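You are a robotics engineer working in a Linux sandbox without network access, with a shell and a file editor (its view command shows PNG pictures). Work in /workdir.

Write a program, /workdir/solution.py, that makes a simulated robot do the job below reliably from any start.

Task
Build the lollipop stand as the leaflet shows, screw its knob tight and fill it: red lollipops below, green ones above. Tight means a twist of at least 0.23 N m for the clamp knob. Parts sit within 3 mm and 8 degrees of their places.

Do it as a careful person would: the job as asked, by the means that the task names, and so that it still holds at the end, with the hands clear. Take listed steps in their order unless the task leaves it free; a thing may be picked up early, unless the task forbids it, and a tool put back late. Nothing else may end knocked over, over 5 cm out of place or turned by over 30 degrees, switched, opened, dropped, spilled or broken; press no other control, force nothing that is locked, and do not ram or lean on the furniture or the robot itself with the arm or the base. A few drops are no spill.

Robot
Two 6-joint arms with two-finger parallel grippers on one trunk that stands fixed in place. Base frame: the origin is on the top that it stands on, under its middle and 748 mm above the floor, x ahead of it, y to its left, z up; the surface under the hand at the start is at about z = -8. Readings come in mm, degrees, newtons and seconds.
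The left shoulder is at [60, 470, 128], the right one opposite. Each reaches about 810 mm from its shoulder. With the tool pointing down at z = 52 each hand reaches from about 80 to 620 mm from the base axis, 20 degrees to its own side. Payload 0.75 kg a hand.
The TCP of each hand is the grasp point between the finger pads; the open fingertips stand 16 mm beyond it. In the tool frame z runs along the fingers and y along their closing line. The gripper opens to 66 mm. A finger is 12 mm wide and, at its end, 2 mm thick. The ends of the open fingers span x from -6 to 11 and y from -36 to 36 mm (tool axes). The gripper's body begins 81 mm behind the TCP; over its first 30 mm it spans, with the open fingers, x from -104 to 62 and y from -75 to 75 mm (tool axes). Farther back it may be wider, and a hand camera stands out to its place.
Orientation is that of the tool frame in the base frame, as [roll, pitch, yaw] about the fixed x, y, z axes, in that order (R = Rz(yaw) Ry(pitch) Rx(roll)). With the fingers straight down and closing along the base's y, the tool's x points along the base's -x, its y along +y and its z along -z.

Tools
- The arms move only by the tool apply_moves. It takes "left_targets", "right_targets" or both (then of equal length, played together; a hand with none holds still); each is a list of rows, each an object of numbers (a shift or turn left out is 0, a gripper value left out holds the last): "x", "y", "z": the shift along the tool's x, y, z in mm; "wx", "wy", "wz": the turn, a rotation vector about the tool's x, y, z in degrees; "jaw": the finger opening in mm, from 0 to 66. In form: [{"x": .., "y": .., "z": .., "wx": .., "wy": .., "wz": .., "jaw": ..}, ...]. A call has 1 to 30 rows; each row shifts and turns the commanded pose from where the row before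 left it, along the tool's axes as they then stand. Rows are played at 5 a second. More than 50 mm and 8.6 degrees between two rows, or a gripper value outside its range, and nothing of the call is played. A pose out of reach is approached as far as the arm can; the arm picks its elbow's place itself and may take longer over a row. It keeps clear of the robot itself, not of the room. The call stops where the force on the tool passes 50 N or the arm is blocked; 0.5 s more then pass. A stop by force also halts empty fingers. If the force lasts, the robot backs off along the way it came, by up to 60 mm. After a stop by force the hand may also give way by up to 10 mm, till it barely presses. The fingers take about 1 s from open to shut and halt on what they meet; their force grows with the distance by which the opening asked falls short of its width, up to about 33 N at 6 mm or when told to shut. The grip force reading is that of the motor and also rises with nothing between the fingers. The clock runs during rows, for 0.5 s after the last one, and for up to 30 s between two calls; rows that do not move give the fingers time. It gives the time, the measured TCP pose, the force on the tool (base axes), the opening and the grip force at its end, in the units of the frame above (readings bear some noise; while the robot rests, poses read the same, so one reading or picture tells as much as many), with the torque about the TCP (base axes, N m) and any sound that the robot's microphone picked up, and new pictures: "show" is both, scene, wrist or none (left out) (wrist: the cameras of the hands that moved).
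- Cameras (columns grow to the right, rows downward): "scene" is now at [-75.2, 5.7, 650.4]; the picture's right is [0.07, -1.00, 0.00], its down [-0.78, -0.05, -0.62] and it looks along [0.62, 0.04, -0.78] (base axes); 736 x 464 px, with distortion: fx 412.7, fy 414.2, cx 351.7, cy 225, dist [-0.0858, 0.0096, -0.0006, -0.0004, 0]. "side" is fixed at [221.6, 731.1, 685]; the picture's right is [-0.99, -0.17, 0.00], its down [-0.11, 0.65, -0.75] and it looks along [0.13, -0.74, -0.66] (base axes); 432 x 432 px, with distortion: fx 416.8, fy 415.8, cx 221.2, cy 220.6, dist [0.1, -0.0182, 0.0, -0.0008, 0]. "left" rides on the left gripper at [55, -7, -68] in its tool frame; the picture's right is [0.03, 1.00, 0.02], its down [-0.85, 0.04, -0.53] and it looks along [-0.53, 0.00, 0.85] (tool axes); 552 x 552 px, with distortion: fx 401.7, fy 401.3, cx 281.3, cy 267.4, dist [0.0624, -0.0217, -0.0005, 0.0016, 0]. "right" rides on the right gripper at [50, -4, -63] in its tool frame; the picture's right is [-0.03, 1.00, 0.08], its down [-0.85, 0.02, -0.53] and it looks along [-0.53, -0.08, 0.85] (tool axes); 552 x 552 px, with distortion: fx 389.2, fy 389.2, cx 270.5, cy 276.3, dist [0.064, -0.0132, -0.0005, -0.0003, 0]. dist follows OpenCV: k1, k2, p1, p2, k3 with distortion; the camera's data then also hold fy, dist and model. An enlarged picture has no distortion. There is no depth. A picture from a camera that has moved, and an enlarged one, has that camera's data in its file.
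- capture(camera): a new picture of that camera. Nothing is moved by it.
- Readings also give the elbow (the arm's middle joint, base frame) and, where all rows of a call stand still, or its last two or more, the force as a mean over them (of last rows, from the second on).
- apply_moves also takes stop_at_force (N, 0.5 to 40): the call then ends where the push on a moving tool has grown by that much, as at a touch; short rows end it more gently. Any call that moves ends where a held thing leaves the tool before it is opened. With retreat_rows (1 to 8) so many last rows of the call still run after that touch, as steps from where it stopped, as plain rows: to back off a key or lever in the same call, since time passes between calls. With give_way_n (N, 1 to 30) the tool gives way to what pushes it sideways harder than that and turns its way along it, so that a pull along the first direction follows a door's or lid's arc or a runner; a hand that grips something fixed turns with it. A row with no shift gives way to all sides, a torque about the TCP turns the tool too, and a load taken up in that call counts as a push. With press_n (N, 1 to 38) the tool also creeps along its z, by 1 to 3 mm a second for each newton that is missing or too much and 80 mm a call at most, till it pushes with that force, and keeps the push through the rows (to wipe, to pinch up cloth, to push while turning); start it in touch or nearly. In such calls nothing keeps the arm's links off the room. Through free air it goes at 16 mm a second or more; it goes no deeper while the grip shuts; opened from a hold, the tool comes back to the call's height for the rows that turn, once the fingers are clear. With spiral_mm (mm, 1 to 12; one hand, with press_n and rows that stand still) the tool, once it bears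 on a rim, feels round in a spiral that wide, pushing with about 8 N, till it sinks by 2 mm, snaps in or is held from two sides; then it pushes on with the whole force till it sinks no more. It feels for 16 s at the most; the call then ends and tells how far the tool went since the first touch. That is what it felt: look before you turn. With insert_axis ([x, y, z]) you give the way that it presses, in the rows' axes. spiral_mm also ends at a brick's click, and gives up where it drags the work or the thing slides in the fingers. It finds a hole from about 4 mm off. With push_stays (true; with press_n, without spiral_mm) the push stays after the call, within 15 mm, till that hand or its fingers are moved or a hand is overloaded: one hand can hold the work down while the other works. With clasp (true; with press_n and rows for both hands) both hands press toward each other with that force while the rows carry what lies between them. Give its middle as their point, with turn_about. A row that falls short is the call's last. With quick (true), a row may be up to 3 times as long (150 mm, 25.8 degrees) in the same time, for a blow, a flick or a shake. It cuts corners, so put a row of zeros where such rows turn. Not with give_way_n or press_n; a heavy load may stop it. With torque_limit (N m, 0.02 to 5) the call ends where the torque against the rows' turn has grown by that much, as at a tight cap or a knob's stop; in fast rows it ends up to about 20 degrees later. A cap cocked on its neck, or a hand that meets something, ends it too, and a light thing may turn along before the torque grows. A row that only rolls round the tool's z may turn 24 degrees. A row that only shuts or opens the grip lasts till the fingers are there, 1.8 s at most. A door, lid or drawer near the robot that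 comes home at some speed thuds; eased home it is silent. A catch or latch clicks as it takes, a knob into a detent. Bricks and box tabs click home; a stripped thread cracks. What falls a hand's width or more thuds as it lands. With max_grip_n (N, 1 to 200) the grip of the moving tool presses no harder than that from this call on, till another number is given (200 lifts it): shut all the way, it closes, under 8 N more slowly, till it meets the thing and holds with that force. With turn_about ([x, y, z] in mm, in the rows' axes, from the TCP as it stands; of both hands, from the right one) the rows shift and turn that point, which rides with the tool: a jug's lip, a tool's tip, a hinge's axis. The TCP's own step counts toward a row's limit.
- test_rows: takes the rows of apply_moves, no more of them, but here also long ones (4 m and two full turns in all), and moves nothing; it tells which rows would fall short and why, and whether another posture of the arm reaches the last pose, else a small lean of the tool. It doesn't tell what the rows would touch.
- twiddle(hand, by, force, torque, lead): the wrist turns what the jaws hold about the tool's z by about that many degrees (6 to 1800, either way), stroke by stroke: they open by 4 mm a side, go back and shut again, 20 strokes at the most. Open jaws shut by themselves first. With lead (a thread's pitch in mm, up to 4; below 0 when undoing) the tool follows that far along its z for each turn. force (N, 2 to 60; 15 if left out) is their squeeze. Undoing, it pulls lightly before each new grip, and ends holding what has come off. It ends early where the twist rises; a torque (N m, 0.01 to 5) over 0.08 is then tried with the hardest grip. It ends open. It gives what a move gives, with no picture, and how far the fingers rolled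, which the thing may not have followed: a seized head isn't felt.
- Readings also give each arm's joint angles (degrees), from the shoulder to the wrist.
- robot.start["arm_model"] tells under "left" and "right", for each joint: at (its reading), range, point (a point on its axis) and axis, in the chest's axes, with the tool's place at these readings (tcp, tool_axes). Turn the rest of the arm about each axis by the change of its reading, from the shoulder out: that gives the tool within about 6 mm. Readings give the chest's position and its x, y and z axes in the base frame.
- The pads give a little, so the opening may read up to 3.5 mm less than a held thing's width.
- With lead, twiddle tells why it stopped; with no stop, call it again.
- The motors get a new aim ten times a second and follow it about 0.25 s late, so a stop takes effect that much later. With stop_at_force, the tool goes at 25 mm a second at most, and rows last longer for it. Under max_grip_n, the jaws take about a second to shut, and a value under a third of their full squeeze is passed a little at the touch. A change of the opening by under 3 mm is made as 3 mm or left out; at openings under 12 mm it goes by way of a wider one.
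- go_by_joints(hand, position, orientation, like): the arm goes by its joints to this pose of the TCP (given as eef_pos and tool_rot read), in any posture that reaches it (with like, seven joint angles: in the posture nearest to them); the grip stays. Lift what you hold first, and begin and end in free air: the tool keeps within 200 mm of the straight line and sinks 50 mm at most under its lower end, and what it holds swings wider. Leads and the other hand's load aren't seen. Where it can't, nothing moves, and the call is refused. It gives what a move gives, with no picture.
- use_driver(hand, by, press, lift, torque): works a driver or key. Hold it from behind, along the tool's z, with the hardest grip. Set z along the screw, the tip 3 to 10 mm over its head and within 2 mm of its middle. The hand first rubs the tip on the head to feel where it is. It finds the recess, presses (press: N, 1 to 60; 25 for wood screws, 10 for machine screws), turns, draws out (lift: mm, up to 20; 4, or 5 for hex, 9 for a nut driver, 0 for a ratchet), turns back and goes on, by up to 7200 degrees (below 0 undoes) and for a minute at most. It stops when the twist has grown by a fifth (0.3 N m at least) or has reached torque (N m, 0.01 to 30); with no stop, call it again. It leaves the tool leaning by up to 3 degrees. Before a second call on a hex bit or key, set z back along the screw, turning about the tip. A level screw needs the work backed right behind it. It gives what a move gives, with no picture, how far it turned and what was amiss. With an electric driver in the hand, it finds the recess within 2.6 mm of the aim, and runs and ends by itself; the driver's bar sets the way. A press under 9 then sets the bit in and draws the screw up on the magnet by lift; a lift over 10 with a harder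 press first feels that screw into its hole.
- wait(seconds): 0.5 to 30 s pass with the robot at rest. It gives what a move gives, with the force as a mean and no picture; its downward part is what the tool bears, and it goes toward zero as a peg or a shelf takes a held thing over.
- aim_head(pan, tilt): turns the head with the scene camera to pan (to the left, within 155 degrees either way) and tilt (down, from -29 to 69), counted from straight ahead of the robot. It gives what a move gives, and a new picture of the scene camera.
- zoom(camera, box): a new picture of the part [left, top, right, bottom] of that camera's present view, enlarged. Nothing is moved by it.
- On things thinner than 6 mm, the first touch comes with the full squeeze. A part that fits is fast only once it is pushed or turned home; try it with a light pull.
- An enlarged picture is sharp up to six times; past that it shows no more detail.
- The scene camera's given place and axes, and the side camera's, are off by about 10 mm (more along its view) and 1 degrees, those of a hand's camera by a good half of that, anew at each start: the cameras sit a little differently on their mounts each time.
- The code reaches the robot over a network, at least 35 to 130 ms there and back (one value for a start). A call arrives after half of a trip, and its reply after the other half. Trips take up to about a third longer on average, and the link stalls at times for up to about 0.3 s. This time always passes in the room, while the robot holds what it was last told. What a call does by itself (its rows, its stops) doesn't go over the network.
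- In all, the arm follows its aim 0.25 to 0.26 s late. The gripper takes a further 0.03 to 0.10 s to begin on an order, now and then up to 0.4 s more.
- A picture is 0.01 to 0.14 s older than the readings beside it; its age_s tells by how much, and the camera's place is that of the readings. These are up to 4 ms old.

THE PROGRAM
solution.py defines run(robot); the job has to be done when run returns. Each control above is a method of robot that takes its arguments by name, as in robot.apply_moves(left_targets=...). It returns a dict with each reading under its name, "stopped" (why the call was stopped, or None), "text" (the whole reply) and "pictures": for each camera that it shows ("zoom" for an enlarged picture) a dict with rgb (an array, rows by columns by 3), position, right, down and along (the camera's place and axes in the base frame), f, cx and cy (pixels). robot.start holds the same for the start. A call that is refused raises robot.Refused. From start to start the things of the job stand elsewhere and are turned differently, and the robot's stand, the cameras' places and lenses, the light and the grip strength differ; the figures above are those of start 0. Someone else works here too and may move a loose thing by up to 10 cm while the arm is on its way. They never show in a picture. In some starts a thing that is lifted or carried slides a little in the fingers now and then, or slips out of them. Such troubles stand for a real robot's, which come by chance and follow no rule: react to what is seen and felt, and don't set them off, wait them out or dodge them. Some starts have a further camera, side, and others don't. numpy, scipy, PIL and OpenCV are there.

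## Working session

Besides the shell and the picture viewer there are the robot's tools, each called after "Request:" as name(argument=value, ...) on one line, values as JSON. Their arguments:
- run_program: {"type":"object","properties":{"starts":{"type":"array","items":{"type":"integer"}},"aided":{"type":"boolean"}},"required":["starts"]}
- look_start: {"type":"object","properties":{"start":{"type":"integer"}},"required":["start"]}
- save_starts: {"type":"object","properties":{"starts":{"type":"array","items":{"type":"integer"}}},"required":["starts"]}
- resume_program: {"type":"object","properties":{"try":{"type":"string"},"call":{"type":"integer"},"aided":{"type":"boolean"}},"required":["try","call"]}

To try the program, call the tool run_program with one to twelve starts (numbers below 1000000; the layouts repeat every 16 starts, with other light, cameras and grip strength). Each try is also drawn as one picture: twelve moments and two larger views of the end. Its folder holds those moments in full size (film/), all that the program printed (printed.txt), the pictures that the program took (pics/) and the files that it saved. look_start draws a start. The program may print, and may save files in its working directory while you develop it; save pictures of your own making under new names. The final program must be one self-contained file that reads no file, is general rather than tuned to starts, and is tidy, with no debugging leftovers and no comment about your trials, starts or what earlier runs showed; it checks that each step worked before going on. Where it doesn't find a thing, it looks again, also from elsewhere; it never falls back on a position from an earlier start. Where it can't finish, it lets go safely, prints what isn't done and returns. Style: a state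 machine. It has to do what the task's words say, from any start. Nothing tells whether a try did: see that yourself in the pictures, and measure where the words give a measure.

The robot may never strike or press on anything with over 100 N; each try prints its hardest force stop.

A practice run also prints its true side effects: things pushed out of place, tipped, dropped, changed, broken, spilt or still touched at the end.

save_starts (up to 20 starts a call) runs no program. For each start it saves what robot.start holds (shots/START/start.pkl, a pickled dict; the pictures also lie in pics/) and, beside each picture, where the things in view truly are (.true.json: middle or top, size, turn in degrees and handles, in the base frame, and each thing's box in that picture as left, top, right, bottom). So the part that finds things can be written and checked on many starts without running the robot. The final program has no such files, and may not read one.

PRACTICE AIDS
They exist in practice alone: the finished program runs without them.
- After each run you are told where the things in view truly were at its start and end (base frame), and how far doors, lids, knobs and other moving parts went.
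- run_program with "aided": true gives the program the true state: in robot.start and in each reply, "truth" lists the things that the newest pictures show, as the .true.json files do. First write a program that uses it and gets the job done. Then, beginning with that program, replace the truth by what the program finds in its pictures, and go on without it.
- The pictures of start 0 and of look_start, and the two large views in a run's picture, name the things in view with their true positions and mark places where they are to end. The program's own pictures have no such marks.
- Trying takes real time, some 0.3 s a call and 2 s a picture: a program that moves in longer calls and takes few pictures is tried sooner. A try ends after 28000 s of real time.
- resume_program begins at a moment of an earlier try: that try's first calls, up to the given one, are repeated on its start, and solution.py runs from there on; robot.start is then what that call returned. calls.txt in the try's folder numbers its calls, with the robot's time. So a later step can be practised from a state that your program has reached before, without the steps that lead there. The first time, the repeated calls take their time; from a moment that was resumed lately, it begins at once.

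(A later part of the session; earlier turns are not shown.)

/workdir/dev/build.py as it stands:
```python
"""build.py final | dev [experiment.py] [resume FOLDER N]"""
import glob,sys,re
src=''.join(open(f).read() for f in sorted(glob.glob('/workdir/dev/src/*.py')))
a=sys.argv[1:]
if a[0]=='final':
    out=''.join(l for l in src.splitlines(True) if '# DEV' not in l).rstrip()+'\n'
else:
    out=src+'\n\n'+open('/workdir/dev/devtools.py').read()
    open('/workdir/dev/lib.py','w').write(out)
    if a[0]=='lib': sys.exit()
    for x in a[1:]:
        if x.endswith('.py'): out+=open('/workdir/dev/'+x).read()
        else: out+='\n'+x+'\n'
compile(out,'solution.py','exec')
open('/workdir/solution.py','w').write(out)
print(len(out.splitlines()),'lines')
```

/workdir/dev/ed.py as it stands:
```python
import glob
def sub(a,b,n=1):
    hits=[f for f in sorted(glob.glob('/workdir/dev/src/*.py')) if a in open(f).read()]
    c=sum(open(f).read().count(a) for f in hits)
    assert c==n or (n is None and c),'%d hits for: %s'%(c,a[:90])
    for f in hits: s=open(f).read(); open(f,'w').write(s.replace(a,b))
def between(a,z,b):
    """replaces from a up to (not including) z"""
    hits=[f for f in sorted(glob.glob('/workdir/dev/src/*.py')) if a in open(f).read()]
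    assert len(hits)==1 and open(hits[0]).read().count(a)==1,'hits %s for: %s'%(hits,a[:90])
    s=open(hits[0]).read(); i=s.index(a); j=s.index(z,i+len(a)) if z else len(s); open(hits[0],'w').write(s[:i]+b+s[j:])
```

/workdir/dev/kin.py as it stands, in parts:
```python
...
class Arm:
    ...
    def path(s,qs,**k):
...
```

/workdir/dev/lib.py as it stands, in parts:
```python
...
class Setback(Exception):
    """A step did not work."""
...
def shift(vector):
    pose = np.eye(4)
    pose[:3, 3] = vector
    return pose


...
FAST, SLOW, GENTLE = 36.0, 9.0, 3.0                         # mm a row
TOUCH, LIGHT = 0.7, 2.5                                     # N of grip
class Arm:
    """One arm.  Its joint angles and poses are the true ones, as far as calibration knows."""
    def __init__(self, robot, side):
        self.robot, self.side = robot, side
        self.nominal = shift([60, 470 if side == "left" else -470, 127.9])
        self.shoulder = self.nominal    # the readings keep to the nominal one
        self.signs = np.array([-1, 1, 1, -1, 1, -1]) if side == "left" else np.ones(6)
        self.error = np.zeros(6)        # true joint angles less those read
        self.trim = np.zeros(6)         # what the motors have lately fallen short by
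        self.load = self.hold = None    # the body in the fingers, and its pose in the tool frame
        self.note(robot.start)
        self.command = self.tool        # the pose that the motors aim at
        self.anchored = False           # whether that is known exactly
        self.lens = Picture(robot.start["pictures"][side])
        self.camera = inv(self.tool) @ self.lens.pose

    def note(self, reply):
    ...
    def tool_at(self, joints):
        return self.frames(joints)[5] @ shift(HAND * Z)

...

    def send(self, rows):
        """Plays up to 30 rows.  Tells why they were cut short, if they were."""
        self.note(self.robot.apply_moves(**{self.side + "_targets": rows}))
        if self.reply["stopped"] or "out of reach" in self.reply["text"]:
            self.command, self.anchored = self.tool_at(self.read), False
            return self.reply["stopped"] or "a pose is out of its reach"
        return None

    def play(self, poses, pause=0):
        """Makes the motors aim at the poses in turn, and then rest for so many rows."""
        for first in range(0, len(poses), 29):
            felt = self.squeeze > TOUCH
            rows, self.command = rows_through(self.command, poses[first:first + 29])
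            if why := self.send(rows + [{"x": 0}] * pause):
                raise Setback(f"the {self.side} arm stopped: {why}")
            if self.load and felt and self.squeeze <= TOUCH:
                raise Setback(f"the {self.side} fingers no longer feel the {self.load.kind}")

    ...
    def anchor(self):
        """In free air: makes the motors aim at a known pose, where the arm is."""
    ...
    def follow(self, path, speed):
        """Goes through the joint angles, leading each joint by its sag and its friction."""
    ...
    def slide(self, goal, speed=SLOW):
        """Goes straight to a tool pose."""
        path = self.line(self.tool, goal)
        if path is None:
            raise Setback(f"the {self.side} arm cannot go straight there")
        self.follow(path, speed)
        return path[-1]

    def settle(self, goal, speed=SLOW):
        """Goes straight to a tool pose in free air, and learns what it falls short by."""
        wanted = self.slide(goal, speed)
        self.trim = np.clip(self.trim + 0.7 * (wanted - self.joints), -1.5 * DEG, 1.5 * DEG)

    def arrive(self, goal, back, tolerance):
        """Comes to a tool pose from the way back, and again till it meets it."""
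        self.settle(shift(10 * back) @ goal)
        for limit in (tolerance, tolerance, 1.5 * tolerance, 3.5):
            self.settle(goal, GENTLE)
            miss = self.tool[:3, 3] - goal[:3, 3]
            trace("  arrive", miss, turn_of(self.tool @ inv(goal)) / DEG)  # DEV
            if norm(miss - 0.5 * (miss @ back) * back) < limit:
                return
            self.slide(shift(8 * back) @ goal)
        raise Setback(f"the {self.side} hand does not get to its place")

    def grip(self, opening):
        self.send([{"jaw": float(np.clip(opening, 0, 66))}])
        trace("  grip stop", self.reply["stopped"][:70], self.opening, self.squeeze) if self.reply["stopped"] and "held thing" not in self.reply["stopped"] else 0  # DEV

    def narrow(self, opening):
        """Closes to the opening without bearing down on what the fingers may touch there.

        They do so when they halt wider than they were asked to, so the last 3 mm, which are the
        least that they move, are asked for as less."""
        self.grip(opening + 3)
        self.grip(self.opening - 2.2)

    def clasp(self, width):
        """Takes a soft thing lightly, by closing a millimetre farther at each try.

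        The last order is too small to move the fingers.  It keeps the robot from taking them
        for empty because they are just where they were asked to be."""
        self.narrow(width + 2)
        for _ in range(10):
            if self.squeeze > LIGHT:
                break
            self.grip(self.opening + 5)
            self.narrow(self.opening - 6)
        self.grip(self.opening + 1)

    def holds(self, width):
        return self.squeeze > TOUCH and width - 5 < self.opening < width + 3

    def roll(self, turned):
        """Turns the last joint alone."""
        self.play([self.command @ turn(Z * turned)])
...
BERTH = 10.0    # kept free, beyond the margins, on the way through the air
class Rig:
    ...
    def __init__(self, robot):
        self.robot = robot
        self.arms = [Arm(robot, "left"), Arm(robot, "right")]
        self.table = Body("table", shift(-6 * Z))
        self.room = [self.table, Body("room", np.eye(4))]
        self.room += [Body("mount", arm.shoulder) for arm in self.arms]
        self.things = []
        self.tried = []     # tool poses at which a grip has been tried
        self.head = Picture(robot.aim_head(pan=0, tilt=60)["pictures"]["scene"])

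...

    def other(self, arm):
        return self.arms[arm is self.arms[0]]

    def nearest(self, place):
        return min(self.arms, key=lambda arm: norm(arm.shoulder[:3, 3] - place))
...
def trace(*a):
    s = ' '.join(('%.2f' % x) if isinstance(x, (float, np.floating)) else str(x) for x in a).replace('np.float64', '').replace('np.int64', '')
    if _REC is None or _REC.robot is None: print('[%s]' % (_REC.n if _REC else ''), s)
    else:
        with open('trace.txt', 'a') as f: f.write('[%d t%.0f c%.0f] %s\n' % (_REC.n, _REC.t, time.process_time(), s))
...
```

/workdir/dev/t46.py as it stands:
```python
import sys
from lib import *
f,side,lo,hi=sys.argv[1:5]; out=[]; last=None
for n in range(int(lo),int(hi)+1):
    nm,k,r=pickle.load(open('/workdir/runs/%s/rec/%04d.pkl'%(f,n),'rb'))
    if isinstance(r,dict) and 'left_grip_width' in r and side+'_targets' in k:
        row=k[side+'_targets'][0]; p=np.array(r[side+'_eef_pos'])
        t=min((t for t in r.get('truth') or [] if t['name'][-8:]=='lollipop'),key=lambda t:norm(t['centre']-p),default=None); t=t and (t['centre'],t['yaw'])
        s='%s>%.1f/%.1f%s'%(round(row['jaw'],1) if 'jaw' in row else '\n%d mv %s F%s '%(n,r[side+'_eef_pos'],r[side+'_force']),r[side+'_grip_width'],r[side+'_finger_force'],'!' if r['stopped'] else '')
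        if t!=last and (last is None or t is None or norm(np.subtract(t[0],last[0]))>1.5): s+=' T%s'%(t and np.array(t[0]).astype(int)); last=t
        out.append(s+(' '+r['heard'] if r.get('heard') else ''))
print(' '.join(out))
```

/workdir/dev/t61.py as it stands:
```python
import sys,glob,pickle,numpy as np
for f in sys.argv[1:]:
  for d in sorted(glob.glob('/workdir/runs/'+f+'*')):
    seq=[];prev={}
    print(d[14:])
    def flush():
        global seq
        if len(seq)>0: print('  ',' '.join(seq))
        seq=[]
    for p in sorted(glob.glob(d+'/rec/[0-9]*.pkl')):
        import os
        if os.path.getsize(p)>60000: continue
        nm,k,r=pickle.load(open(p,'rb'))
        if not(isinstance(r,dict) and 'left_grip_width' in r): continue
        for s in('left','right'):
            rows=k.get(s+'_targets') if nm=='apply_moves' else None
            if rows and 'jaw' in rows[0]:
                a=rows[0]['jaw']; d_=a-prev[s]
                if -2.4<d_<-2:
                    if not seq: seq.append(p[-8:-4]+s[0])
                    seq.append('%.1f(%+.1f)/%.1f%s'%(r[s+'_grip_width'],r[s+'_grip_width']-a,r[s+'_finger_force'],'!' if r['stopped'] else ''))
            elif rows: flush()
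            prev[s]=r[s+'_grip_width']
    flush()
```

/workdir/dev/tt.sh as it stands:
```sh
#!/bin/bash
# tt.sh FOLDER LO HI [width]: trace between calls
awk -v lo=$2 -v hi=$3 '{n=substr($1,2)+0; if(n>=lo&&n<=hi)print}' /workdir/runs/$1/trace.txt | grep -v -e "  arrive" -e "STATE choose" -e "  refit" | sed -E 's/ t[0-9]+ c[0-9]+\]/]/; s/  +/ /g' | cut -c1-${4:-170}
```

```bash
cd /workdir/dev; cat > e.py <<'E'
from ed import *
import glob,re
sub('''    def other(self, arm):
        return self.arms[arm is self.arms[0]]

''','')
for f in glob.glob('src/*.py'):
    s=open(f).read()
    s=re.sub(r'(self\.rig|rig|self)\.other\((self\.arm|arm)\)',r'\2.other',s)
    open(f,'w').write(s)
sub('''        self.arms = [Arm(robot, "left"), Arm(robot, "right")]
''','''        self.arms = left, right = Arm(robot, "left"), Arm(robot, "right")
        left.other, right.other = right, left
''')
sub('''        self.robot, self.side = robot, side
''','''        self.robot, self.side, self.other = robot, side, None
''')
between('''    def send(self, rows):''','''    def play(''','''    def send(self, rows):
        """Plays up to 30 rows.  Tells why they were cut short, if they were."""
        reply = self.robot.apply_moves(**{self.side + "_targets": rows})
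        for arm in (self, self.other):
            arm.note(reply)
            if reply["stopped"]:    # the next rows of both arms count from where they are
                arm.command, arm.anchored = arm.tool_at(arm.read), False
        if "out of reach" in reply["text"]:
            self.command, self.anchored = self.tool_at(self.read), False
            return "a pose is out of its reach"
        return reply["stopped"]

''')
sub('''        if path is None:
            raise Setback(f"no free way for the {arm.side} arm")
        arm.trim = np.zeros(6)
        for leg in zip(path, path[1:]):
            arm.follow(leg, FAST)
''','''        if path is None:
            arm.anchored = False
            raise Setback(f"no free way for the {arm.side} arm")
        arm.trim = np.zeros(6)
        for leg in zip(path, path[1:]):
            arm.follow(leg, FAST)
        trace("  travel miss", (arm.tool - arm.tool_at(goal))[:3, 3]) if norm((arm.tool - arm.tool_at(goal))[:3, 3]) > 6 else 0  # DEV
        if norm((arm.tool - arm.tool_at(goal))[:3, 3]) > BERTH:
            arm.anchor()
            arm.follow([arm.joints, goal], SLOW)
''')
between('''    def narrow(self, opening):''','''    def holds(''','''    def narrow(self, opening):
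        """Closes to the opening, lightly.  Tells whether that makes a firm enough grip.

        The fingers bear down when they halt wider than they were asked to, so the last 3 mm,
        which are the least that they move, are asked for as less."""
        self.grip(opening + 3)
        asked = self.opening - 2.1
        self.grip(asked)
        return self.squeeze > (LIGHT if self.opening < asked - 0.15 else 2 * TOUCH)

    def clasp(self, width):
        """Takes a soft thing lightly, by closing a millimetre farther at each try.

        The last order is too small to move the fingers.  It keeps the robot from taking them
        for empty because they are just where they were asked to be."""
        self.grip(width + 5)
        if self.squeeze > LIGHT:    # the fingertips rub on the table
            trace("  rubbing", self.opening, self.squeeze)  # DEV
            self.slide(shift(2.5 * Z) @ self.tool, GENTLE)
        for _ in range(11):
            if self.narrow(max(self.opening - 6, width + 2) if _ == 0 else self.opening - 6) or self.opening < width - 5:
                break
            self.grip(self.opening + 5)
        self.grip(self.opening + 1)

''')
between('''    def narrow(self, opening):''','''    def holds(''','''    def narrow(self):
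        """Closes by 3 mm, the least that the fingers move.  Tells whether they then hold.

        They bear down when they halt wider than they were asked to, so less is asked for."""
        asked = self.opening - 2.1
        self.grip(asked)
        return self.squeeze > (LIGHT if self.opening < asked - 0.15 else 2 * TOUCH)

    def clasp(self, width):
        """Takes a soft thing lightly, by closing a millimetre farther at each try.

        The last order is too small to move the fingers.  It keeps the robot from taking them
        for empty because they are just where they were asked to be."""
        self.grip(width + 5)
        if self.squeeze > LIGHT:    # the fingertips rub on the table
            trace("  rubbing", self.opening, self.squeeze)  # DEV
            self.slide(shift(2.5 * Z) @ self.tool, GENTLE)
        for _ in range(11):
            if self.narrow() or self.opening < width - 5:
                break
            self.grip(self.opening + 5)
            self.grip(self.opening - 3)
        self.grip(self.opening + 1)

''')
sub('''            if norm(miss - 0.5 * (miss @ back) * back) < limit:
                return
''','''            if not self.load and self.squeeze > LIGHT:      # the open fingers are bent aside
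                goal = shift(2 * Z) @ goal
            elif norm(miss - 0.5 * (miss @ back) * back) < limit:
                return
''')
sub('self.arm.other.note(arm.reply); ','',None) if False else 0
E
python3 e.py; grep -n "\.other" src/*.py | cut -c1-150 | head -40; python3 build.py dev
```

```text
src/30_arm.py:19:        self.robot, self.side, self.other = robot, side, None
src/30_arm.py:118:        for arm in (self, self.other):
src/50_rig.py:12:        left.other, right.other = right, left
src/50_rig.py:29:        other = arm.other
src/50_rig.py:140:        screens = Crowd([*things, *arm.other.bodies(), *more])
src/70_survey.py:267:            rig.travel(arm.other, PARKED)
src/70_survey.py:375:        rig.travel(arm.other, PARKED)
src/80_planner.py:76:        self.others = [other for other in (*rig.room[1:], *rig.things, *more) if other is not thing]
src/80_planner.py:77:        self.obstacles = {arm: Crowd(self.others + arm.other.bodies(PARKED))
src/80_planner.py:157:        thing, others = self.thing, Crowd(self.others)
src/80_planner.py:173:        fixed = Crowd([other for other in self.others if other.kind not in LOLLIPOPS])
src/80_planner.py:185:        others, kind = Crowd(self.others), self.thing.kind
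src/90_job.py:169:        self.rig.travel(self.arm.other, PARKED)
src/90_job.py:256:        move = Planner(self.rig, tier, more=ghosts).steadying(self.arm.other)
src/90_job.py:281:        trace("stroke", np.array(self.twists[-20:]), arm.tool[:3, 3], arm.reply[arm.side + "_force"], arm.other.tool[:3, 3])  # DEV
src/90_job.py:294:            arm.other.note(arm.reply); trace("twist", twists[-1], arm.joints[5] / DEG, arm.tool[:3, 3], arm.reply[arm.side + "_force
src/90_job.py:302:        self.open_up(self.arm.other)
src/90_job.py:369:        rig.travel(arm.other, PARKED)
src/90_job.py:429:        return [self.rig.close_up(*self.scene(), arm) for arm in (None, self.arm.other)]
src/90_job.py:439:        pictures = survey.views(arm.other, thing, points, self.glance(), self.scene(),
2463 lines
```

Request:
run_program(starts=[15,148,119,174,140,141,142,143], aided=true)

```text
start 15: the program ran to its end; ended at 2561 s after 1768 calls; force stops 0; side effects: ls green broken; picture: runs/068_start15/film.png
truly, at the start (base frame, mm): large tier middle [200.0, 268.0, 5.0], turned 4.0 degrees; small tier middle [161.0, -309.0, 5.0], turned 132.0 degrees; spacer sleeve middle [336.0, -159.0, 11.0], turned 108.0 degrees; red lollipop middle [363.0, 407.0, -1.0], turned -32.0 degrees; green lollipop middle [272.0, 424.0, -1.0], turned -100.0 degrees; green lollipop middle [480.0, 32.0, 3.0], turned -99.0 degrees; red lollipop middle [145.0, 111.0, -1.0], turned -161.0 degrees; green lollipop middle [464.0, -189.0, -1.0], turned 43.0 degrees; red lollipop middle [497.0, -97.0, -1.0], turned 139.0 degrees; green lollipop middle [164.0, -204.0, -1.0], turned -71.0 degrees; red lollipop middle [462.0, 151.0, -1.0], turned -47.0 degrees; clamp knob middle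 [226.0, -61.0, 5.0], turned 134.0 degrees; lollipop holder middle [404.0, 298.0, 12.0], turned -76.0 degrees; lollipop stand foot middle [287.0, 93.0, 66.0], turned -132.0 degrees; lollipop holder middle [390.0, -100.0, 9.0], turned -85.0 degrees; leaflet middle [646.0, 156.0, 126.0], turned -79.0 degrees
truly, at the end (base frame, mm): large tier middle [288.0, 93.0, 43.0], turned 139.0 degrees; small tier middle [287.0, 93.0, 111.0], turned 48.0 degrees; spacer sleeve middle [287.0, 93.0, 77.0], turned -40.0 degrees; red lollipop middle [223.0, 88.0, 76.0], turned 26.0 degrees; green lollipop middle [262.0, 116.0, 144.0], turned -153.0 degrees; green lollipop middle [315.0, 120.0, 144.0], turned -33.0 degrees; red lollipop middle [284.0, 155.0, 76.0], turned 62.0 degrees; green lollipop middle [313.0, 69.0, 144.0], turned 95.0 degrees; red lollipop middle [290.0, 29.0, 76.0], turned 81.0 degrees; green lollipop middle [262.0, 67.0, 144.0], turned -24.0 degrees; red lollipop middle [353.0, 96.0, 76.0], turned -59.0 degrees; clamp knob middle [288.0, 92.0, 138.0], turned -3.0 degrees; lollipop holder middle [405.0, 298.0, 12.0], turned -76.0 degrees
Setback in pick: the large tier is no longer where it was
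The knob is tight with a twist of 0.41 N m.
Setback in insert: the right fingers no longer feel the green
The green has slipped out of the fingers.
Setback in pick: the fingers did not close on the green
Setback in pick: the fingers did not close on the green
Setback in pick: the fingers did not close on the green
Setback in pick: the fingers did not close on the green
Setback in pick: the fingers did not close on the green
Setback in pick: the fingers did not close on the green
Setback in pick: the fingers did not close on the green
The stand is built, tight and filled.

start 148: the program ran to its end; ended at 2003 s after 1311 calls; force stops 0; side effects: none; picture: runs/068_start148/film.png
truly, at the start (base frame, mm): large tier middle [117.0, 250.0, 11.0], turned -70.0 degrees; small tier middle [212.0, -92.0, 11.0], turned 152.0 degrees; spacer sleeve middle [438.0, -171.0, 18.0], turned -178.0 degrees; red lollipop middle [433.0, 347.0, 17.0], turned -50.0 degrees; green lollipop middle [505.0, 139.0, 19.0], turned 18.0 degrees; green lollipop middle [391.0, 230.0, 40.0], turned 139.0 degrees; red lollipop middle [489.0, 364.0, 6.0], turned -25.0 degrees; green lollipop middle [404.0, 112.0, 6.0], turned -178.0 degrees; red lollipop middle [494.0, 90.0, 6.0], turned 169.0 degrees; green lollipop middle [285.0, -307.0, 6.0], turned -37.0 degrees; red lollipop middle [474.0, -75.0, 6.0], turned -37.0 degrees; clamp knob middle [196.0, -290.0, 11.0], turned 78.0 degrees; lollipop stand foot middle [285.0, 59.0, 74.0], turned -79.0 degrees; lollipop holder middle [374.0, -149.0, 16.0], turned -92.0 degrees; lollipop holder middle [417.0, 262.0, 19.0], turned -77.0 degrees; leaflet middle [634.0, -51.0, 140.0], turned -83.0 degrees
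truly, at the end (base frame, mm): large tier middle [286.0, 58.0, 51.0], turned -79.0 degrees; small tier middle [286.0, 58.0, 120.0], turned 101.0 degrees; spacer sleeve middle [286.0, 58.0, 86.0], turned 75.0 degrees; red lollipop middle [324.0, 114.0, 84.0], turned 94.0 degrees; green lollipop middle [293.0, 23.0, 154.0], turned 33.0 degrees; green lollipop middle [279.0, 94.0, 154.0], turned -70.0 degrees; red lollipop middle [340.0, 22.0, 84.0], turned 124.0 degrees; green lollipop middle [322.0, 63.0, 154.0], turned 59.0 degrees; red lollipop middle [232.0, 95.0, 84.0], turned 88.0 degrees; green lollipop middle [250.0, 52.0, 154.0], turned 137.0 degrees; red lollipop middle [250.0, 5.0, 84.0], turned 95.0 degrees; clamp knob middle [286.0, 58.0, 148.0], turned 116.0 degrees; lollipop holder middle [416.0, 262.0, 19.0], turned -76.0 degrees
The knob is tight with a twist of 0.44 N m.
The stand is built, tight and filled.

start 119: the program ran to its end; ended at 2151 s after 1431 calls; force stops 0; side effects: none; picture: runs/068_start119/film.png
truly, at the start (base frame, mm): large tier middle [157.0, 258.0, 9.0], turned 68.0 degrees; small tier middle [284.0, -103.0, 9.0], turned -99.0 degrees; spacer sleeve middle [307.0, -244.0, 16.0], turned 158.0 degrees; red lollipop middle [404.0, 244.0, 22.0], turned -49.0 degrees; green lollipop middle [359.0, 86.0, 3.0], turned 37.0 degrees; green lollipop middle [369.0, 479.0, 3.0], turned -77.0 degrees; red lollipop middle [464.0, 319.0, 3.0], turned -117.0 degrees; green lollipop middle [86.0, -43.0, 3.0], turned 24.0 degrees; red lollipop middle [371.0, 66.0, 9.0], turned -73.0 degrees; green lollipop middle [392.0, -253.0, 3.0], turned 154.0 degrees; red lollipop middle [263.0, -352.0, 3.0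], turned -124.0 degrees; clamp knob middle [193.0, -109.0, 9.0], turned 174.0 degrees; lollipop stand foot middle [277.0, 44.0, 74.0], turned -124.0 degrees; lollipop holder middle [415.0, -163.0, 18.0], turned -70.0 degrees; lollipop holder middle [374.0, 254.0, 14.0], turned -85.0 degrees; leaflet middle [634.0, 155.0, 133.0], turned -81.0 degrees
truly, at the end (base frame, mm): large tier middle [277.0, 45.0, 50.0], turned 57.0 degrees; small tier middle [277.0, 45.0, 123.0], turned 145.0 degrees; spacer sleeve middle [278.0, 46.0, 87.0], turned 21.0 degrees; red lollipop middle [265.0, 111.0, 85.0], turned -168.0 degrees; green lollipop middle [307.0, 23.0, 157.0], turned -77.0 degrees; green lollipop middle [246.0, 67.0, 157.0], turned 79.0 degrees; red lollipop middle [211.0, 31.0, 85.0], turned -27.0 degrees; green lollipop middle [299.0, 74.0, 157.0], turned 130.0 degrees; red lollipop middle [344.0, 59.0, 85.0], turned 110.0 degrees; green lollipop middle [255.0, 15.0, 157.0], turned 55.0 degrees; red lollipop middle [291.0, -19.0, 85.0], turned 33.0 degrees; clamp knob middle [277.0, 45.0, 151.0], turned -22.0 degrees; lollipop holder middle [374.0, 254.0, 14.0], turned -85.0 degrees
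Setback in pick: the knob is no longer where it was
The knob is tight with a twist of 0.38 N m.
The stand is built, tight and filled.

start 174: the program ran to its end; ended at 2211 s after 1397 calls; force stops 0; side effects: none; picture: runs/068_start174/film.png
truly, at the start (base frame, mm): large tier middle [152.0, 193.0, 5.0], turned 151.0 degrees; small tier middle [182.0, -217.0, 5.0], turned -100.0 degrees; spacer sleeve middle [451.0, -361.0, 12.0], turned 25.0 degrees; red lollipop middle [261.0, 169.0, 4.0], turned 90.0 degrees; green lollipop middle [477.0, 78.0, 0.0], turned 99.0 degrees; green lollipop middle [335.0, 138.0, 0.0], turned -17.0 degrees; red lollipop middle [316.0, -109.0, 0.0], turned -48.0 degrees; green lollipop middle [466.0, 14.0, 0.0], turned -131.0 degrees; red lollipop middle [431.0, -76.0, 0.0], turned 88.0 degrees; green lollipop middle [568.0, -154.0, 0.0], turned -161.0 degrees; red lollipop middle [265.0, -398.0, 0.0], turned -95.0 degrees; clamp knob middle [494.0, -71.0, 5.0], turned -64.0 degrees; lollipop holder middle [393.0, -211.0, 10.0], turned -84.0 degrees; lollipop stand foot middle [297.0, 3.0, 65.0], turned -131.0 degrees; lollipop holder middle [405.0, 218.0, 10.0], turned -94.0 degrees; leaflet middle [659.0, -42.0, 131.0], turned -79.0 degrees
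truly, at the end (base frame, mm): large tier middle [296.0, 2.0, 43.0], turned 141.0 degrees; small tier middle [297.0, 2.0, 110.0], turned -131.0 degrees; spacer sleeve middle [297.0, 2.0, 77.0], turned 76.0 degrees; red lollipop middle [288.0, 64.0, 76.0], turned -115.0 degrees; green lollipop middle [270.0, 25.0, 142.0], turned -105.0 degrees; green lollipop middle [320.0, 29.0, 142.0], turned -163.0 degrees; red lollipop middle [359.0, 9.0, 76.0], turned 110.0 degrees; green lollipop middle [275.0, -25.0, 142.0], turned 62.0 degrees; red lollipop middle [234.0, -5.0, 76.0], turned 53.0 degrees; green lollipop middle [322.0, -23.0, 142.0], turned 161.0 degrees; red lollipop middle [304.0, -60.0, 76.0], turned 63.0 degrees; clamp knob middle [296.0, 2.0, 137.0], turned 163.0 degrees; lollipop holder middle [393.0, -211.0, 10.0], turned -84.0 degrees
The knob is tight with a twist of 0.39 N m.
The stand is built, tight and filled.

start 140: the program ran to its end; ended at 2100 s after 1419 calls; force stops 0; side effects: none; picture: runs/068_start140/film.png
truly, at the start (base frame, mm): large tier middle [289.0, 303.0, 7.0], turned 86.0 degrees; small tier middle [185.0, -165.0, 7.0], turned -40.0 degrees; spacer sleeve middle [151.0, 83.0, 14.0], turned -88.0 degrees; red lollipop middle [507.0, 56.0, 1.0], turned -151.0 degrees; green lollipop middle [468.0, 305.0, 1.0], turned -25.0 degrees; green lollipop middle [429.0, 2.0, 5.0], turned -28.0 degrees; red lollipop middle [471.0, 182.0, 13.0], turned -36.0 degrees; green lollipop middle [248.0, -227.0, 1.0], turned -144.0 degrees; red lollipop middle [353.0, -331.0, 1.0], turned 33.0 degrees; green lollipop middle [377.0, -348.0, 1.0], turned 100.0 degrees; red lollipop middle [424.0, -172.0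, 9.0], turned 148.0 degrees; clamp knob middle [222.0, -383.0, 7.0], turned 8.0 degrees; lollipop holder middle [438.0, 233.0, 15.0], turned -89.0 degrees; lollipop holder middle [386.0, -166.0, 11.0], turned -91.0 degrees; lollipop stand foot middle [298.0, 31.0, 70.0], turned -57.0 degrees; leaflet middle [671.0, 97.0, 132.0], turned -93.0 degrees
truly, at the end (base frame, mm): large tier middle [299.0, 32.0, 47.0], turned 34.0 degrees; small tier middle [299.0, 32.0, 117.0], turned 34.0 degrees; spacer sleeve middle [300.0, 31.0, 82.0], turned -52.0 degrees; red lollipop middle [364.0, 20.0, 80.0], turned 18.0 degrees; green lollipop middle [270.0, 12.0, 151.0], turned 132.0 degrees; green lollipop middle [328.0, 53.0, 151.0], turned 54.0 degrees; red lollipop middle [309.0, 96.0, 81.0], turned 155.0 degrees; green lollipop middle [319.0, 2.0, 151.0], turned -101.0 degrees; red lollipop middle [235.0, 43.0, 81.0], turned -137.0 degrees; green lollipop middle [276.0, 63.0, 151.0], turned 25.0 degrees; red lollipop middle [286.0, -33.0, 80.0], turned 15.0 degrees; clamp knob middle [299.0, 32.0, 145.0], turned -27.0 degrees; lollipop holder middle [438.0, 233.0, 15.0], turned -89.0 degrees
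The knob is tight with a twist of 0.38 N m.
Setback in aim: the right fingers no longer feel the green
Setback in aim: the green is not to be seen at its seat
The green has slipped out of the fingers.
Setback in verify: the green is not to be seen at its seat
The green did not go home.
The stand is built, tight and filled.

start 141: the program ran to its end; ended at 1904 s after 1272 calls; force stops 0; side effects: none; picture: runs/068_start141/film.png
truly, at the start (base frame, mm): large tier middle [174.0, 199.0, 7.0], turned 28.0 degrees; small tier middle [107.0, -181.0, 7.0], turned 22.0 degrees; spacer sleeve middle [469.0, -391.0, 14.0], turned -139.0 degrees; red lollipop middle [374.0, 313.0, 2.0], turned 77.0 degrees; green lollipop middle [262.0, 353.0, 2.0], turned -66.0 degrees; green lollipop middle [534.0, 298.0, 2.0], turned 144.0 degrees; red lollipop middle [301.0, 103.0, 2.0], turned -33.0 degrees; green lollipop middle [531.0, -336.0, 2.0], turned 83.0 degrees; red lollipop middle [405.0, -17.0, 2.0], turned 4.0 degrees; green lollipop middle [384.0, -207.0, 10.0], turned 80.0 degrees; red lollipop middle [444.0, -433.0, 2.0], turned 114.0 degrees; clamp knob middle [331.0, -303.0, 7.0], turned 126.0 degrees; lollipop stand foot middle [318.0, -24.0, 66.0], turned -138.0 degrees; lollipop holder middle [409.0, -214.0, 11.0], turned -87.0 degrees; lollipop holder middle [426.0, 187.0, 11.0], turned -87.0 degrees; leaflet middle [676.0, -73.0, 137.0], turned -92.0 degrees
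truly, at the end (base frame, mm): large tier middle [319.0, -23.0, 45.0], turned 43.0 degrees; small tier middle [318.0, -23.0, 110.0], turned 42.0 degrees; spacer sleeve middle [319.0, -23.0, 78.0], turned -99.0 degrees; red lollipop middle [257.0, -21.0, 76.0], turned -72.0 degrees; green lollipop middle [341.0, -49.0, 142.0], turned -128.0 degrees; green lollipop middle [294.0, 3.0, 142.0], turned 142.0 degrees; red lollipop middle [321.0, 39.0, 76.0], turned 142.0 degrees; green lollipop middle [344.0, 0.0, 142.0], turned -67.0 degrees; red lollipop middle [317.0, -85.0, 76.0], turned -25.0 degrees; green lollipop middle [294.0, -47.0, 142.0], turned -134.0 degrees; red lollipop middle [379.0, -26.0, 76.0], turned 16.0 degrees; clamp knob middle [318.0, -23.0, 137.0], turned 49.0 degrees; lollipop holder middle [409.0, -214.0, 11.0], turned -87.0 degrees
The knob is tight with a twist of 0.37 N m.
The stand is built, tight and filled.

start 142: the program ran to its end; ended at 2001 s after 1265 calls; force stops 0; side effects: none; picture: runs/068_start142/film.png
truly, at the start (base frame, mm): large tier middle [152.0, 193.0, 5.0], turned 151.0 degrees; small tier middle [182.0, -217.0, 5.0], turned -100.0 degrees; spacer sleeve middle [451.0, -361.0, 12.0], turned 25.0 degrees; red lollipop middle [229.0, 148.0, 0.0], turned -76.0 degrees; green lollipop middle [452.0, 67.0, 0.0], turned 54.0 degrees; green lollipop middle [317.0, 160.0, 4.0], turned -26.0 degrees; red lollipop middle [331.0, -68.0, 0.0], turned 120.0 degrees; green lollipop middle [471.0, -12.0, 0.0], turned -17.0 degrees; red lollipop middle [442.0, -105.0, 0.0], turned -97.0 degrees; green lollipop middle [545.0, -146.0, 0.0], turned -147.0 degrees; red lollipop middle [386.0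, -446.0, 0.0], turned 76.0 degrees; clamp knob middle [494.0, -71.0, 5.0], turned -63.0 degrees; lollipop holder middle [405.0, 218.0, 10.0], turned -94.0 degrees; lollipop stand foot middle [297.0, 3.0, 65.0], turned -131.0 degrees; lollipop holder middle [392.0, -211.0, 10.0], turned -84.0 degrees; leaflet middle [659.0, -42.0, 131.0], turned -79.0 degrees
truly, at the end (base frame, mm): large tier middle [295.0, 1.0, 43.0], turned 138.0 degrees; small tier middle [295.0, 1.0, 110.0], turned -134.0 degrees; spacer sleeve middle [296.0, 1.0, 77.0], turned 74.0 degrees; red lollipop middle [291.0, 62.0, 76.0], turned 97.0 degrees; green lollipop middle [319.0, 25.0, 142.0], turned 158.0 degrees; green lollipop middle [271.0, 25.0, 142.0], turned 50.0 degrees; red lollipop middle [233.0, -5.0, 76.0], turned -179.0 degrees; green lollipop middle [320.0, -23.0, 142.0], turned 109.0 degrees; red lollipop middle [357.0, 3.0, 76.0], turned -38.0 degrees; green lollipop middle [270.0, -25.0, 142.0], turned 100.0 degrees; red lollipop middle [299.0, -61.0, 76.0], turned -55.0 degrees; clamp knob middle [295.0, 1.0, 137.0], turned -51.0 degrees; lollipop holder middle [392.0, -211.0, 10.0], turned -84.0 degrees
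The knob is tight with a twist of 0.40 N m.
The stand is built, tight and filled.

start 143: the program ran to its end; ended at 1894 s after 1235 calls; force stops 0; side effects: none; picture: runs/068_start143/film.png
truly, at the start (base frame, mm): large tier middle [200.0, 268.0, 5.0], turned 4.0 degrees; small tier middle [161.0, -309.0, 5.0], turned 132.0 degrees; spacer sleeve middle [336.0, -159.0, 11.0], turned 108.0 degrees; red lollipop middle [362.0, 419.0, -1.0], turned -30.0 degrees; green lollipop middle [259.0, 424.0, -1.0], turned -104.0 degrees; green lollipop middle [470.0, 24.0, -1.0], turned -100.0 degrees; red lollipop middle [144.0, 106.0, -1.0], turned -158.0 degrees; green lollipop middle [454.0, -182.0, -1.0], turned 46.0 degrees; red lollipop middle [515.0, 22.0, -1.0], turned 148.0 degrees; green lollipop middle [163.0, -206.0, -1.0], turned -71.0 degrees; red lollipop middle [465.0, 145.0, 3.0], turned -60.0 degrees; clamp knob middle [226.0, -61.0, 5.0], turned 134.0 degrees; lollipop holder middle [404.0, 298.0, 12.0], turned -76.0 degrees; lollipop stand foot middle [287.0, 93.0, 66.0], turned -132.0 degrees; lollipop holder middle [390.0, -100.0, 9.0], turned -85.0 degrees
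truly, at the end (base frame, mm): large tier middle [288.0, 93.0, 43.0], turned -130.0 degrees; small tier middle [288.0, 93.0, 111.0], turned 48.0 degrees; spacer sleeve middle [287.0, 93.0, 77.0], turned -37.0 degrees; red lollipop middle [225.0, 87.0, 76.0], turned 24.0 degrees; green lollipop middle [261.0, 117.0, 144.0], turned 167.0 degrees; green lollipop middle [314.0, 120.0, 144.0], turned 4.0 degrees; red lollipop middle [284.0, 157.0, 76.0], turned 65.0 degrees; green lollipop middle [315.0, 69.0, 144.0], turned 93.0 degrees; red lollipop middle [293.0, 29.0, 76.0], turned -82.0 degrees; green lollipop middle [264.0, 66.0, 144.0], turned -25.0 degrees; red lollipop middle [353.0, 97.0, 76.0], turned -40.0 degrees; clamp knob middle [288.0, 92.0, 138.0], turned 53.0 degrees; lollipop holder middle [404.0, 298.0, 12.0], turned -76.0 degrees
Setback in pick: the sleeve is no longer where it was
The knob is tight with a twist of 0.40 N m.
The stand is built, tight and filled.
```

```bash
cd /workdir/dev; export OMP_NUM_THREADS=1; grep -h -e "travel miss" -e rubbing -e "grip stop" ../runs/068*/trace.txt | cut -c1-100 | head -30; grep -n SETBACK ../runs/068_start15/trace.txt ../runs/068_start140/trace.txt | cut -c1-150; python3 t61.py 068_start15 068_start140
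```

```text
[644 t980 c70]   travel miss [ 0.01  0.79 -7.37]
[766 t1155 c77]   rubbing 30.40 3.60
[1033 t1614 c125]   rubbing 29.40 3.20
../runs/068_start15/trace.txt:38:[144 t160 c27] SETBACK the large tier is no longer where it was 
../runs/068_start15/trace.txt:534:[1157 t1698 c136] SETBACK the right fingers no longer feel the green 
../runs/068_start15/trace.txt:559:[1222 t1788 c143] SETBACK the fingers did not close on the green 
../runs/068_start15/trace.txt:613:[1321 t1926 c159] SETBACK the fingers did not close on the green 
../runs/068_start15/trace.txt:646:[1426 t2072 c168] SETBACK the fingers did not close on the green 
../runs/068_start15/trace.txt:664:[1474 t2139 c171] SETBACK the fingers did not close on the green 
../runs/068_start15/trace.txt:680:[1522 t2214 c176] SETBACK the fingers did not close on the green 
../runs/068_start15/trace.txt:699:[1565 t2278 c181] SETBACK the fingers did not close on the green 
../runs/068_start15/trace.txt:715:[1611 t2340 c187] SETBACK the fingers did not close on the green 
../runs/068_start140/trace.txt:589:[1223 t1801 c153] SETBACK the right fingers no longer feel the green 
../runs/068_start140/trace.txt:604:[1240 t1821 c156] SETBACK the green is not to be seen at its seat 
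../runs/068_start140/trace.txt:614:[1248 t1832 c159] SETBACK the green is not to be seen at its seat 
068_start15
   0731l 26.2(-0.9)/0.2 25.2(-0.9)/0.8 24.5(-0.6)/1.1 24.1(-0.3)/1.7 23.8(+0.1)/2.9!
   0802l 26.9(-0.6)/0.4 26.2(-0.6)/0.7 25.5(-0.3)/1.5! 25.2(-0.2)/1.9! 24.8(-0.3)/2.7!
   0877l 26.2(-0.6)/0.6 25.5(-0.3)/1.2 25.2(-0.2)/2.4 24.8(+0.0)/2.1!
   0946l 26.5(-1.0)/0.0 25.8(-0.7)/0.7 25.2(-0.2)/1.5! 24.8(-0.3)/2.2! 24.5(-0.3)/2.8!
   1038r 26.5(-1.0)/0.0 25.8(-0.7)/0.1 24.8(-0.6)/0.0 24.1(-0.7)/1.3 23.8(-0.3)/1.7 23.5(-0.2)/2.2! 23.5(+0.1)/2.6!
   1118r 26.5(-0.6)/0.1 25.5(-1.0)/0.0 24.5(-0.9)/0.3 24.1(-0.3)/1.3 23.8(-0.3)/1.9 23.5(-0.2)/2.7!
   1188l 26.5(-0.6)/0.0 25.5(-1.0)/0.0 24.5(-0.9)/1.1 24.1(-0.3)/1.7 23.8(-0.3)/2.1! 23.5(-0.2)/2.3! 23.5(+0.1)/0.1! 22.4(-1.0)/0.0 21.4(-1.0)/0.1 20.4(-1.0)/0.1 19.7(-0.6)/0.6
   1244l 25.8(-0.7)/0.0 25.2(-0.6)/1.1 24.8(-0.3)/1.8 24.5(-0.3)/2.1! 24.1(-0.3)/2.8!
   1304l 25.8(-1.0)/0.0 25.2(-0.6)/0.7 23.5(-1.3)/0.1 21.8(-0.9)/0.0 20.1(-0.6)/0.2 19.0(-0.3)/2.5
   1341l 26.2(-0.9)/0.2 25.2(-0.9)/0.1 24.1(-1.0)/0.1 23.1(-1.0)/0.1 22.1(-1.0)/0.1 21.4(-0.6)/0.9 20.7(-0.7)/1.4 20.4(-0.3)/2.2 20.1(-0.2)/2.1! 20.1(+0.1)/2.7!
   1400r 25.8(-1.0)/0.1 24.8(-1.0)/0.0 23.8(-1.0)/0.1 22.8(-0.9)/0.1 21.8(-0.9)/0.0 20.7(-1.0)/0.1 20.1(-0.6)/0.2 19.4(-0.6)/0.9 19.0(-0.3)/2.4
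   1451r 25.8(-1.0)/0.1 25.2(-0.6)/0.0 24.1(-1.0)/0.1 22.4(-0.7)/0.0 21.4(-0.6)/0.1 20.4(-1.0)/0.1 19.7(-0.6)/0.9 19.0(-0.3)/1.7
   1496r 26.2(-0.9)/0.0 25.2(-0.9)/0.0 24.1(-1.0)/0.0 23.1(-1.0)/0.0 22.1(-1.0)/0.0 21.1(-0.9)/0.0 20.1(-0.9)/0.1 19.4(-0.6)/0.2 19.0(-0.3)/2.0
   1548r 26.2(-0.6)/0.7 24.1(-1.0)/0.2 23.5(-0.6)/0.9 22.1(-1.0)/0.0 20.1(-0.9)/0.0 19.0(-0.3)/1.8
   1585r 25.8(-1.0)/0.0 24.8(-1.0)/0.0 23.8(-1.0)/0.1 22.8(-0.9)/0.0 21.8(-0.9)/0.2 20.7(-1.0)/0.1 20.1(-0.6)/0.4 19.4(-0.6)/1.6 19.0(-0.3)/2.0
   1632r 25.8(-1.0)/0.0 25.2(-0.6)/0.1 24.1(-0.7)/0.0 23.1(-0.6)/0.1 22.1(-1.0)/0.6 21.8(-0.2)/2.2 21.4(-0.3)/1.6 21.1(-0.3)/2.1! 20.7(-0.3)/2.7!
   1685r 26.9(-0.9)/0.1 25.8(-1.0)/0.0 24.8(-1.0)/0.0 23.8(-1.0)/0.1 22.8(-0.9)/0.0 22.1(-0.6)/1.0 21.4(-0.6)/1.3 20.7(-0.7)/0.8 20.4(-0.3)/2.2! 20.4(+0.1)/2.4!
068_start140
   0718r 27.5(-0.4)/0.8 27.0(-0.4)/1.1 26.8(-0.1)/1.9
   0798l 27.2(-0.9)/0.1 26.2(-0.9)/0.2 25.5(-0.6)/1.2 25.2(-0.2)/2.5 25.0(-0.1)/2.5
   0858r 26.5(-0.9)/0.1 26.0(-0.4)/0.9 25.5(-0.4)/2.3 25.2(-0.2)/2.9
   0967r 27.2(-0.9)/0.0 26.5(-0.6)/1.2 26.0(-0.4)/1.9 25.8(-0.1)/2.3
   1011r 26.8(-0.9)/0.1 25.8(-0.9)/0.6 25.5(-0.2)/1.3 25.0(-0.4)/1.7 25.0(+0.1)/3.1
   1089l 27.0(-0.9)/0.0 26.0(-0.9)/0.1 25.5(-0.4)/1.2 25.2(-0.2)/2.6
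   1146r 27.0(-0.9)/0.0 26.0(-0.9)/0.0 25.5(-0.4)/1.1 25.2(-0.2)/2.0 25.0(-0.1)/2.5!
   1216r 26.5(-0.4)/1.6 26.2(-0.2)/2.8
   1273r 27.5(-0.9)/0.1 26.5(-0.9)/0.3 25.8(-0.6)/0.8 25.5(-0.2)/2.6
   1367r 26.5(-0.9)/0.1 25.8(-0.6)/0.7 25.2(-0.5)/1.7 25.0(-0.1)/2.6!
```

```bash
cd /workdir/dev; export OMP_NUM_THREADS=1; ./tt.sh 068_start15 1105 1225 250; python3 t46.py 068_start15 right 1112 1162;  python3 t46.py 068_start15 left 1180 1224; ls ../runs/068_start15/dbg | sed -n '/1[12][0-9][0-9]/p'
```

```text
[1108] spot [ 0.11 -0.6 0. ] 0.61
[1134] grip 23.50 24.21 2.90
[1135] STATE aim
[1141] view left 0 0.91
[1145] view left 1 0.87
[1148] stand [0.01 0. 0. ] -0.10 0.62
[1148] measured [ 0.64 -1.04 -1. ] [-0.01 -0.01 1. ] 3 0.62
[1148] STATE insert
[1154] stand [0.01 0. 0. ] 0.00 0.60
[1154] glance [ 0. 0.1 -0.01] [ 0.08 -0.01 -0. ] 0.61 off [-0.17 0.77 26.37]
[1155] down 13.59 [-0.28 -1.05 0.35] [ 0.24 0.18 -0.03] [3.9, 22.3, 3.8] 23.50
[1156] down 5.79 [ 0.69 -0.88 -4.63] [-0.29 -0.44 0.12] [2.6, 10.8, 5.8] 23.50
[1157] SETBACK the right fingers no longer feel the green 
[1157] STATE recover
[1157] STATE check_load
[1157] STATE release
[1159] STATE verify
[1161] view left 1 0.90
[1164] stand [-0. 0.01 0. ] 0.02 0.58
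[1164] measured [-3.13 -2.06 0.73] [-0.06 -0.05 1. ] 3 0.64
[1164] mounted green [1.33 1.7 0.97] [-0.06 -0.05 1. ]
[1164] STATE look
[1171] stand [-0.03 -0. 0. ] 0.05 0.61
[1171] STATE inspect
[1172] view left 1 0.97
[1175] view left 2 0.92
[1178] head green [506.54 34.76 3.01] [0.99 0.99 0.95]
[1178] inspect green [507.13 32.02 3.26] [0.09 0.26 0.12] [ 0.99 -0.15 -0. ] 0.64 -6.86 3 0.68
[1178] STATE plan
[1178] plan green takes 11 direct inf tried 1.25 ('left', (0.01), array([507., 32., 3.]), array([ 0.35, -0.05, -0.94])) ('left', (0.08), array([ 217., -107., 5.]), array([ 0.5 , -0.02, -0.87])) axis [-0.93 0. 0.36] width 24.21 way [ 0. 0. 50.]
[1178] STATE pick
[1182] spot [-0.18 -0.22 0. ] 0.67
[1221] grip 21.80 24.21 0.10
[1222] SETBACK the fingers did not close on the green 
[1222] STATE recover
[1223] STATE look

1112 mv [484.0, -213.8, 2.6] F[-3.3, -2.4, 2.5] >42.5/0.0 T[ 464 -189   -1] 
1113 mv [488.7, -216.5, 13.2] F[0.7, 0.1, -5.0] >42.5/0.1 
1114 mv [485.8, -213.4, 7.6] F[2.9, 0.3, 2.6] >42.5/0.0 
1115 mv [487.6, -218.2, 10.0] F[-0.7, 1.0, -5.3] >42.5/0.1 
1116 mv [483.9, -213.8, 3.7] F[4.7, 1.2, 2.5] >42.5/0.1 29.2>29.2/0.0 27.1>26.5/0.1 31.5>31.3/0.0 28.3>28.6/0.0 26.5>25.5/0.0 30.5>30.3/0.1 27.3>27.5/0.0 25.4>24.5/0.3 T[ 462 -190    0] 29.5>29.6/0.1 26.6>26.5/0.1 24.4>24.1/1.3 29.1>29.2/0.0 T[ 461 -191   -1] 26.2>26.2/0.1 24.1>23.8/1.9 28.8>28.9/0.1 25.9>25.8/0.0 23.7>23.5/2.7! 24.5>23.5/2.9 
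1135 mv [483.1, -214.0, 63.5] F[-0.2, 0.2, -6.1] >23.5/3.2 T[ 462 -190   59] 
1138 mv [423.9, -234.5, 277.5] F[10.6, 2.8, 3.7] >23.5/3.2 T[ 406 -210  267] 
1139 mv [305.6, 73.5, 226.1] F[0.3, -1.4, 2.5] >23.5/2.9 T[313  69 186] 
1149 mv [306.7, 73.8, 218.7] F[-4.3, -18.8, -6.5] >23.5/3.3 T[314  69 178] 
1150 mv [307.0, 73.9, 211.3] F[5.2, 23.5, 5.3] >23.5/3.0 T[314  69 171] 
1151 mv [307.9, 74.3, 215.9] F[-3.9, -19.7, -6.2] >23.5/2.9 T[315  69 176] 
1152 mv [307.2, 74.5, 209.2] F[4.7, 24.2, 4.2] >23.5/2.1 T[314  70 169] 
1155 mv [306.9, 73.3, 196.8] F[3.9, 22.3, 3.8] >23.5/3.0 T[314  68 156] 
1156 mv [307.8, 73.8, 184.1] F[2.6, 10.8, 5.8] >23.5/2.6 T[314  68 144] 
1157 mv [307.2, 74.1, 175.6] F[0.8, 4.1, 2.8] >22.8/0.6 42.2>41.8/0.0 
1159 mv [287.1, 71.8, 197.0] F[0.4, 2.0, -5.5] >41.8/0.1 T[262  67 144]

1181 mv [486.5, 32.6, 67.5] F[9.5, -10.1, -2.1] >42.5/0.0 T[480  32   3] 
1183 mv [501.0, 29.3, 22.3] F[-10.8, 11.5, 0.8] >42.5/0.1 
1184 mv [504.2, 28.5, 13.0] F[-7.9, 8.8, 1.5] >42.5/0.0 
1185 mv [501.2, 32.0, 18.7] F[13.2, -15.8, -3.3] >42.5/0.0 
1186 mv [505.2, 29.3, 11.6] F[-11.2, 11.1, 0.9] >42.5/0.0 29.2>29.2/0.0 27.1>26.5/0.0 31.5>31.3/0.1 28.3>28.6/0.2 26.5>25.5/0.0 30.5>30.3/0.1 27.3>27.5/0.2 25.4>24.5/1.1 29.5>29.6/0.1 26.6>26.5/0.0 24.4>24.1/1.7 29.1>29.2/0.1 26.2>26.2/0.1 24.1>23.8/2.1! 28.8>28.9/0.1 25.9>25.8/0.0 23.7>23.5/2.3! 28.5>28.6/0.0 25.6>25.5/0.1 23.4>23.5/0.1! T[482  31   3] 28.5>28.6/0.0 25.6>25.5/0.0 23.4>22.4/0.0 27.4>27.5/0.0 24.5>24.5/0.0 22.4>21.4/0.1 26.4>26.5/0.2 23.5>23.5/0.1 21.4>20.4/0.1 25.4>25.5/0.0 22.5>22.4/0.0 20.3>19.7/0.6 24.7>24.8/0.0 21.8>21.8/0.0 22.8>21.8/0.1 42.2>42.8/0.2 
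1223 mv [507.0, 28.6, 43.7] F[13.7, -14.9, -2.6] >42.8/0.1
1104_inspect.jpg
1108_spot.jpg
1148_measured.jpg
1164_measured.jpg
1178_inspect.jpg
1182_spot.jpg
1236_inspect.jpg
1240_spot.jpg
1268_measured.jpg
1277_measured.jpg
1281_measured.jpg
1294_inspect.jpg
1298_spot.jpg
```

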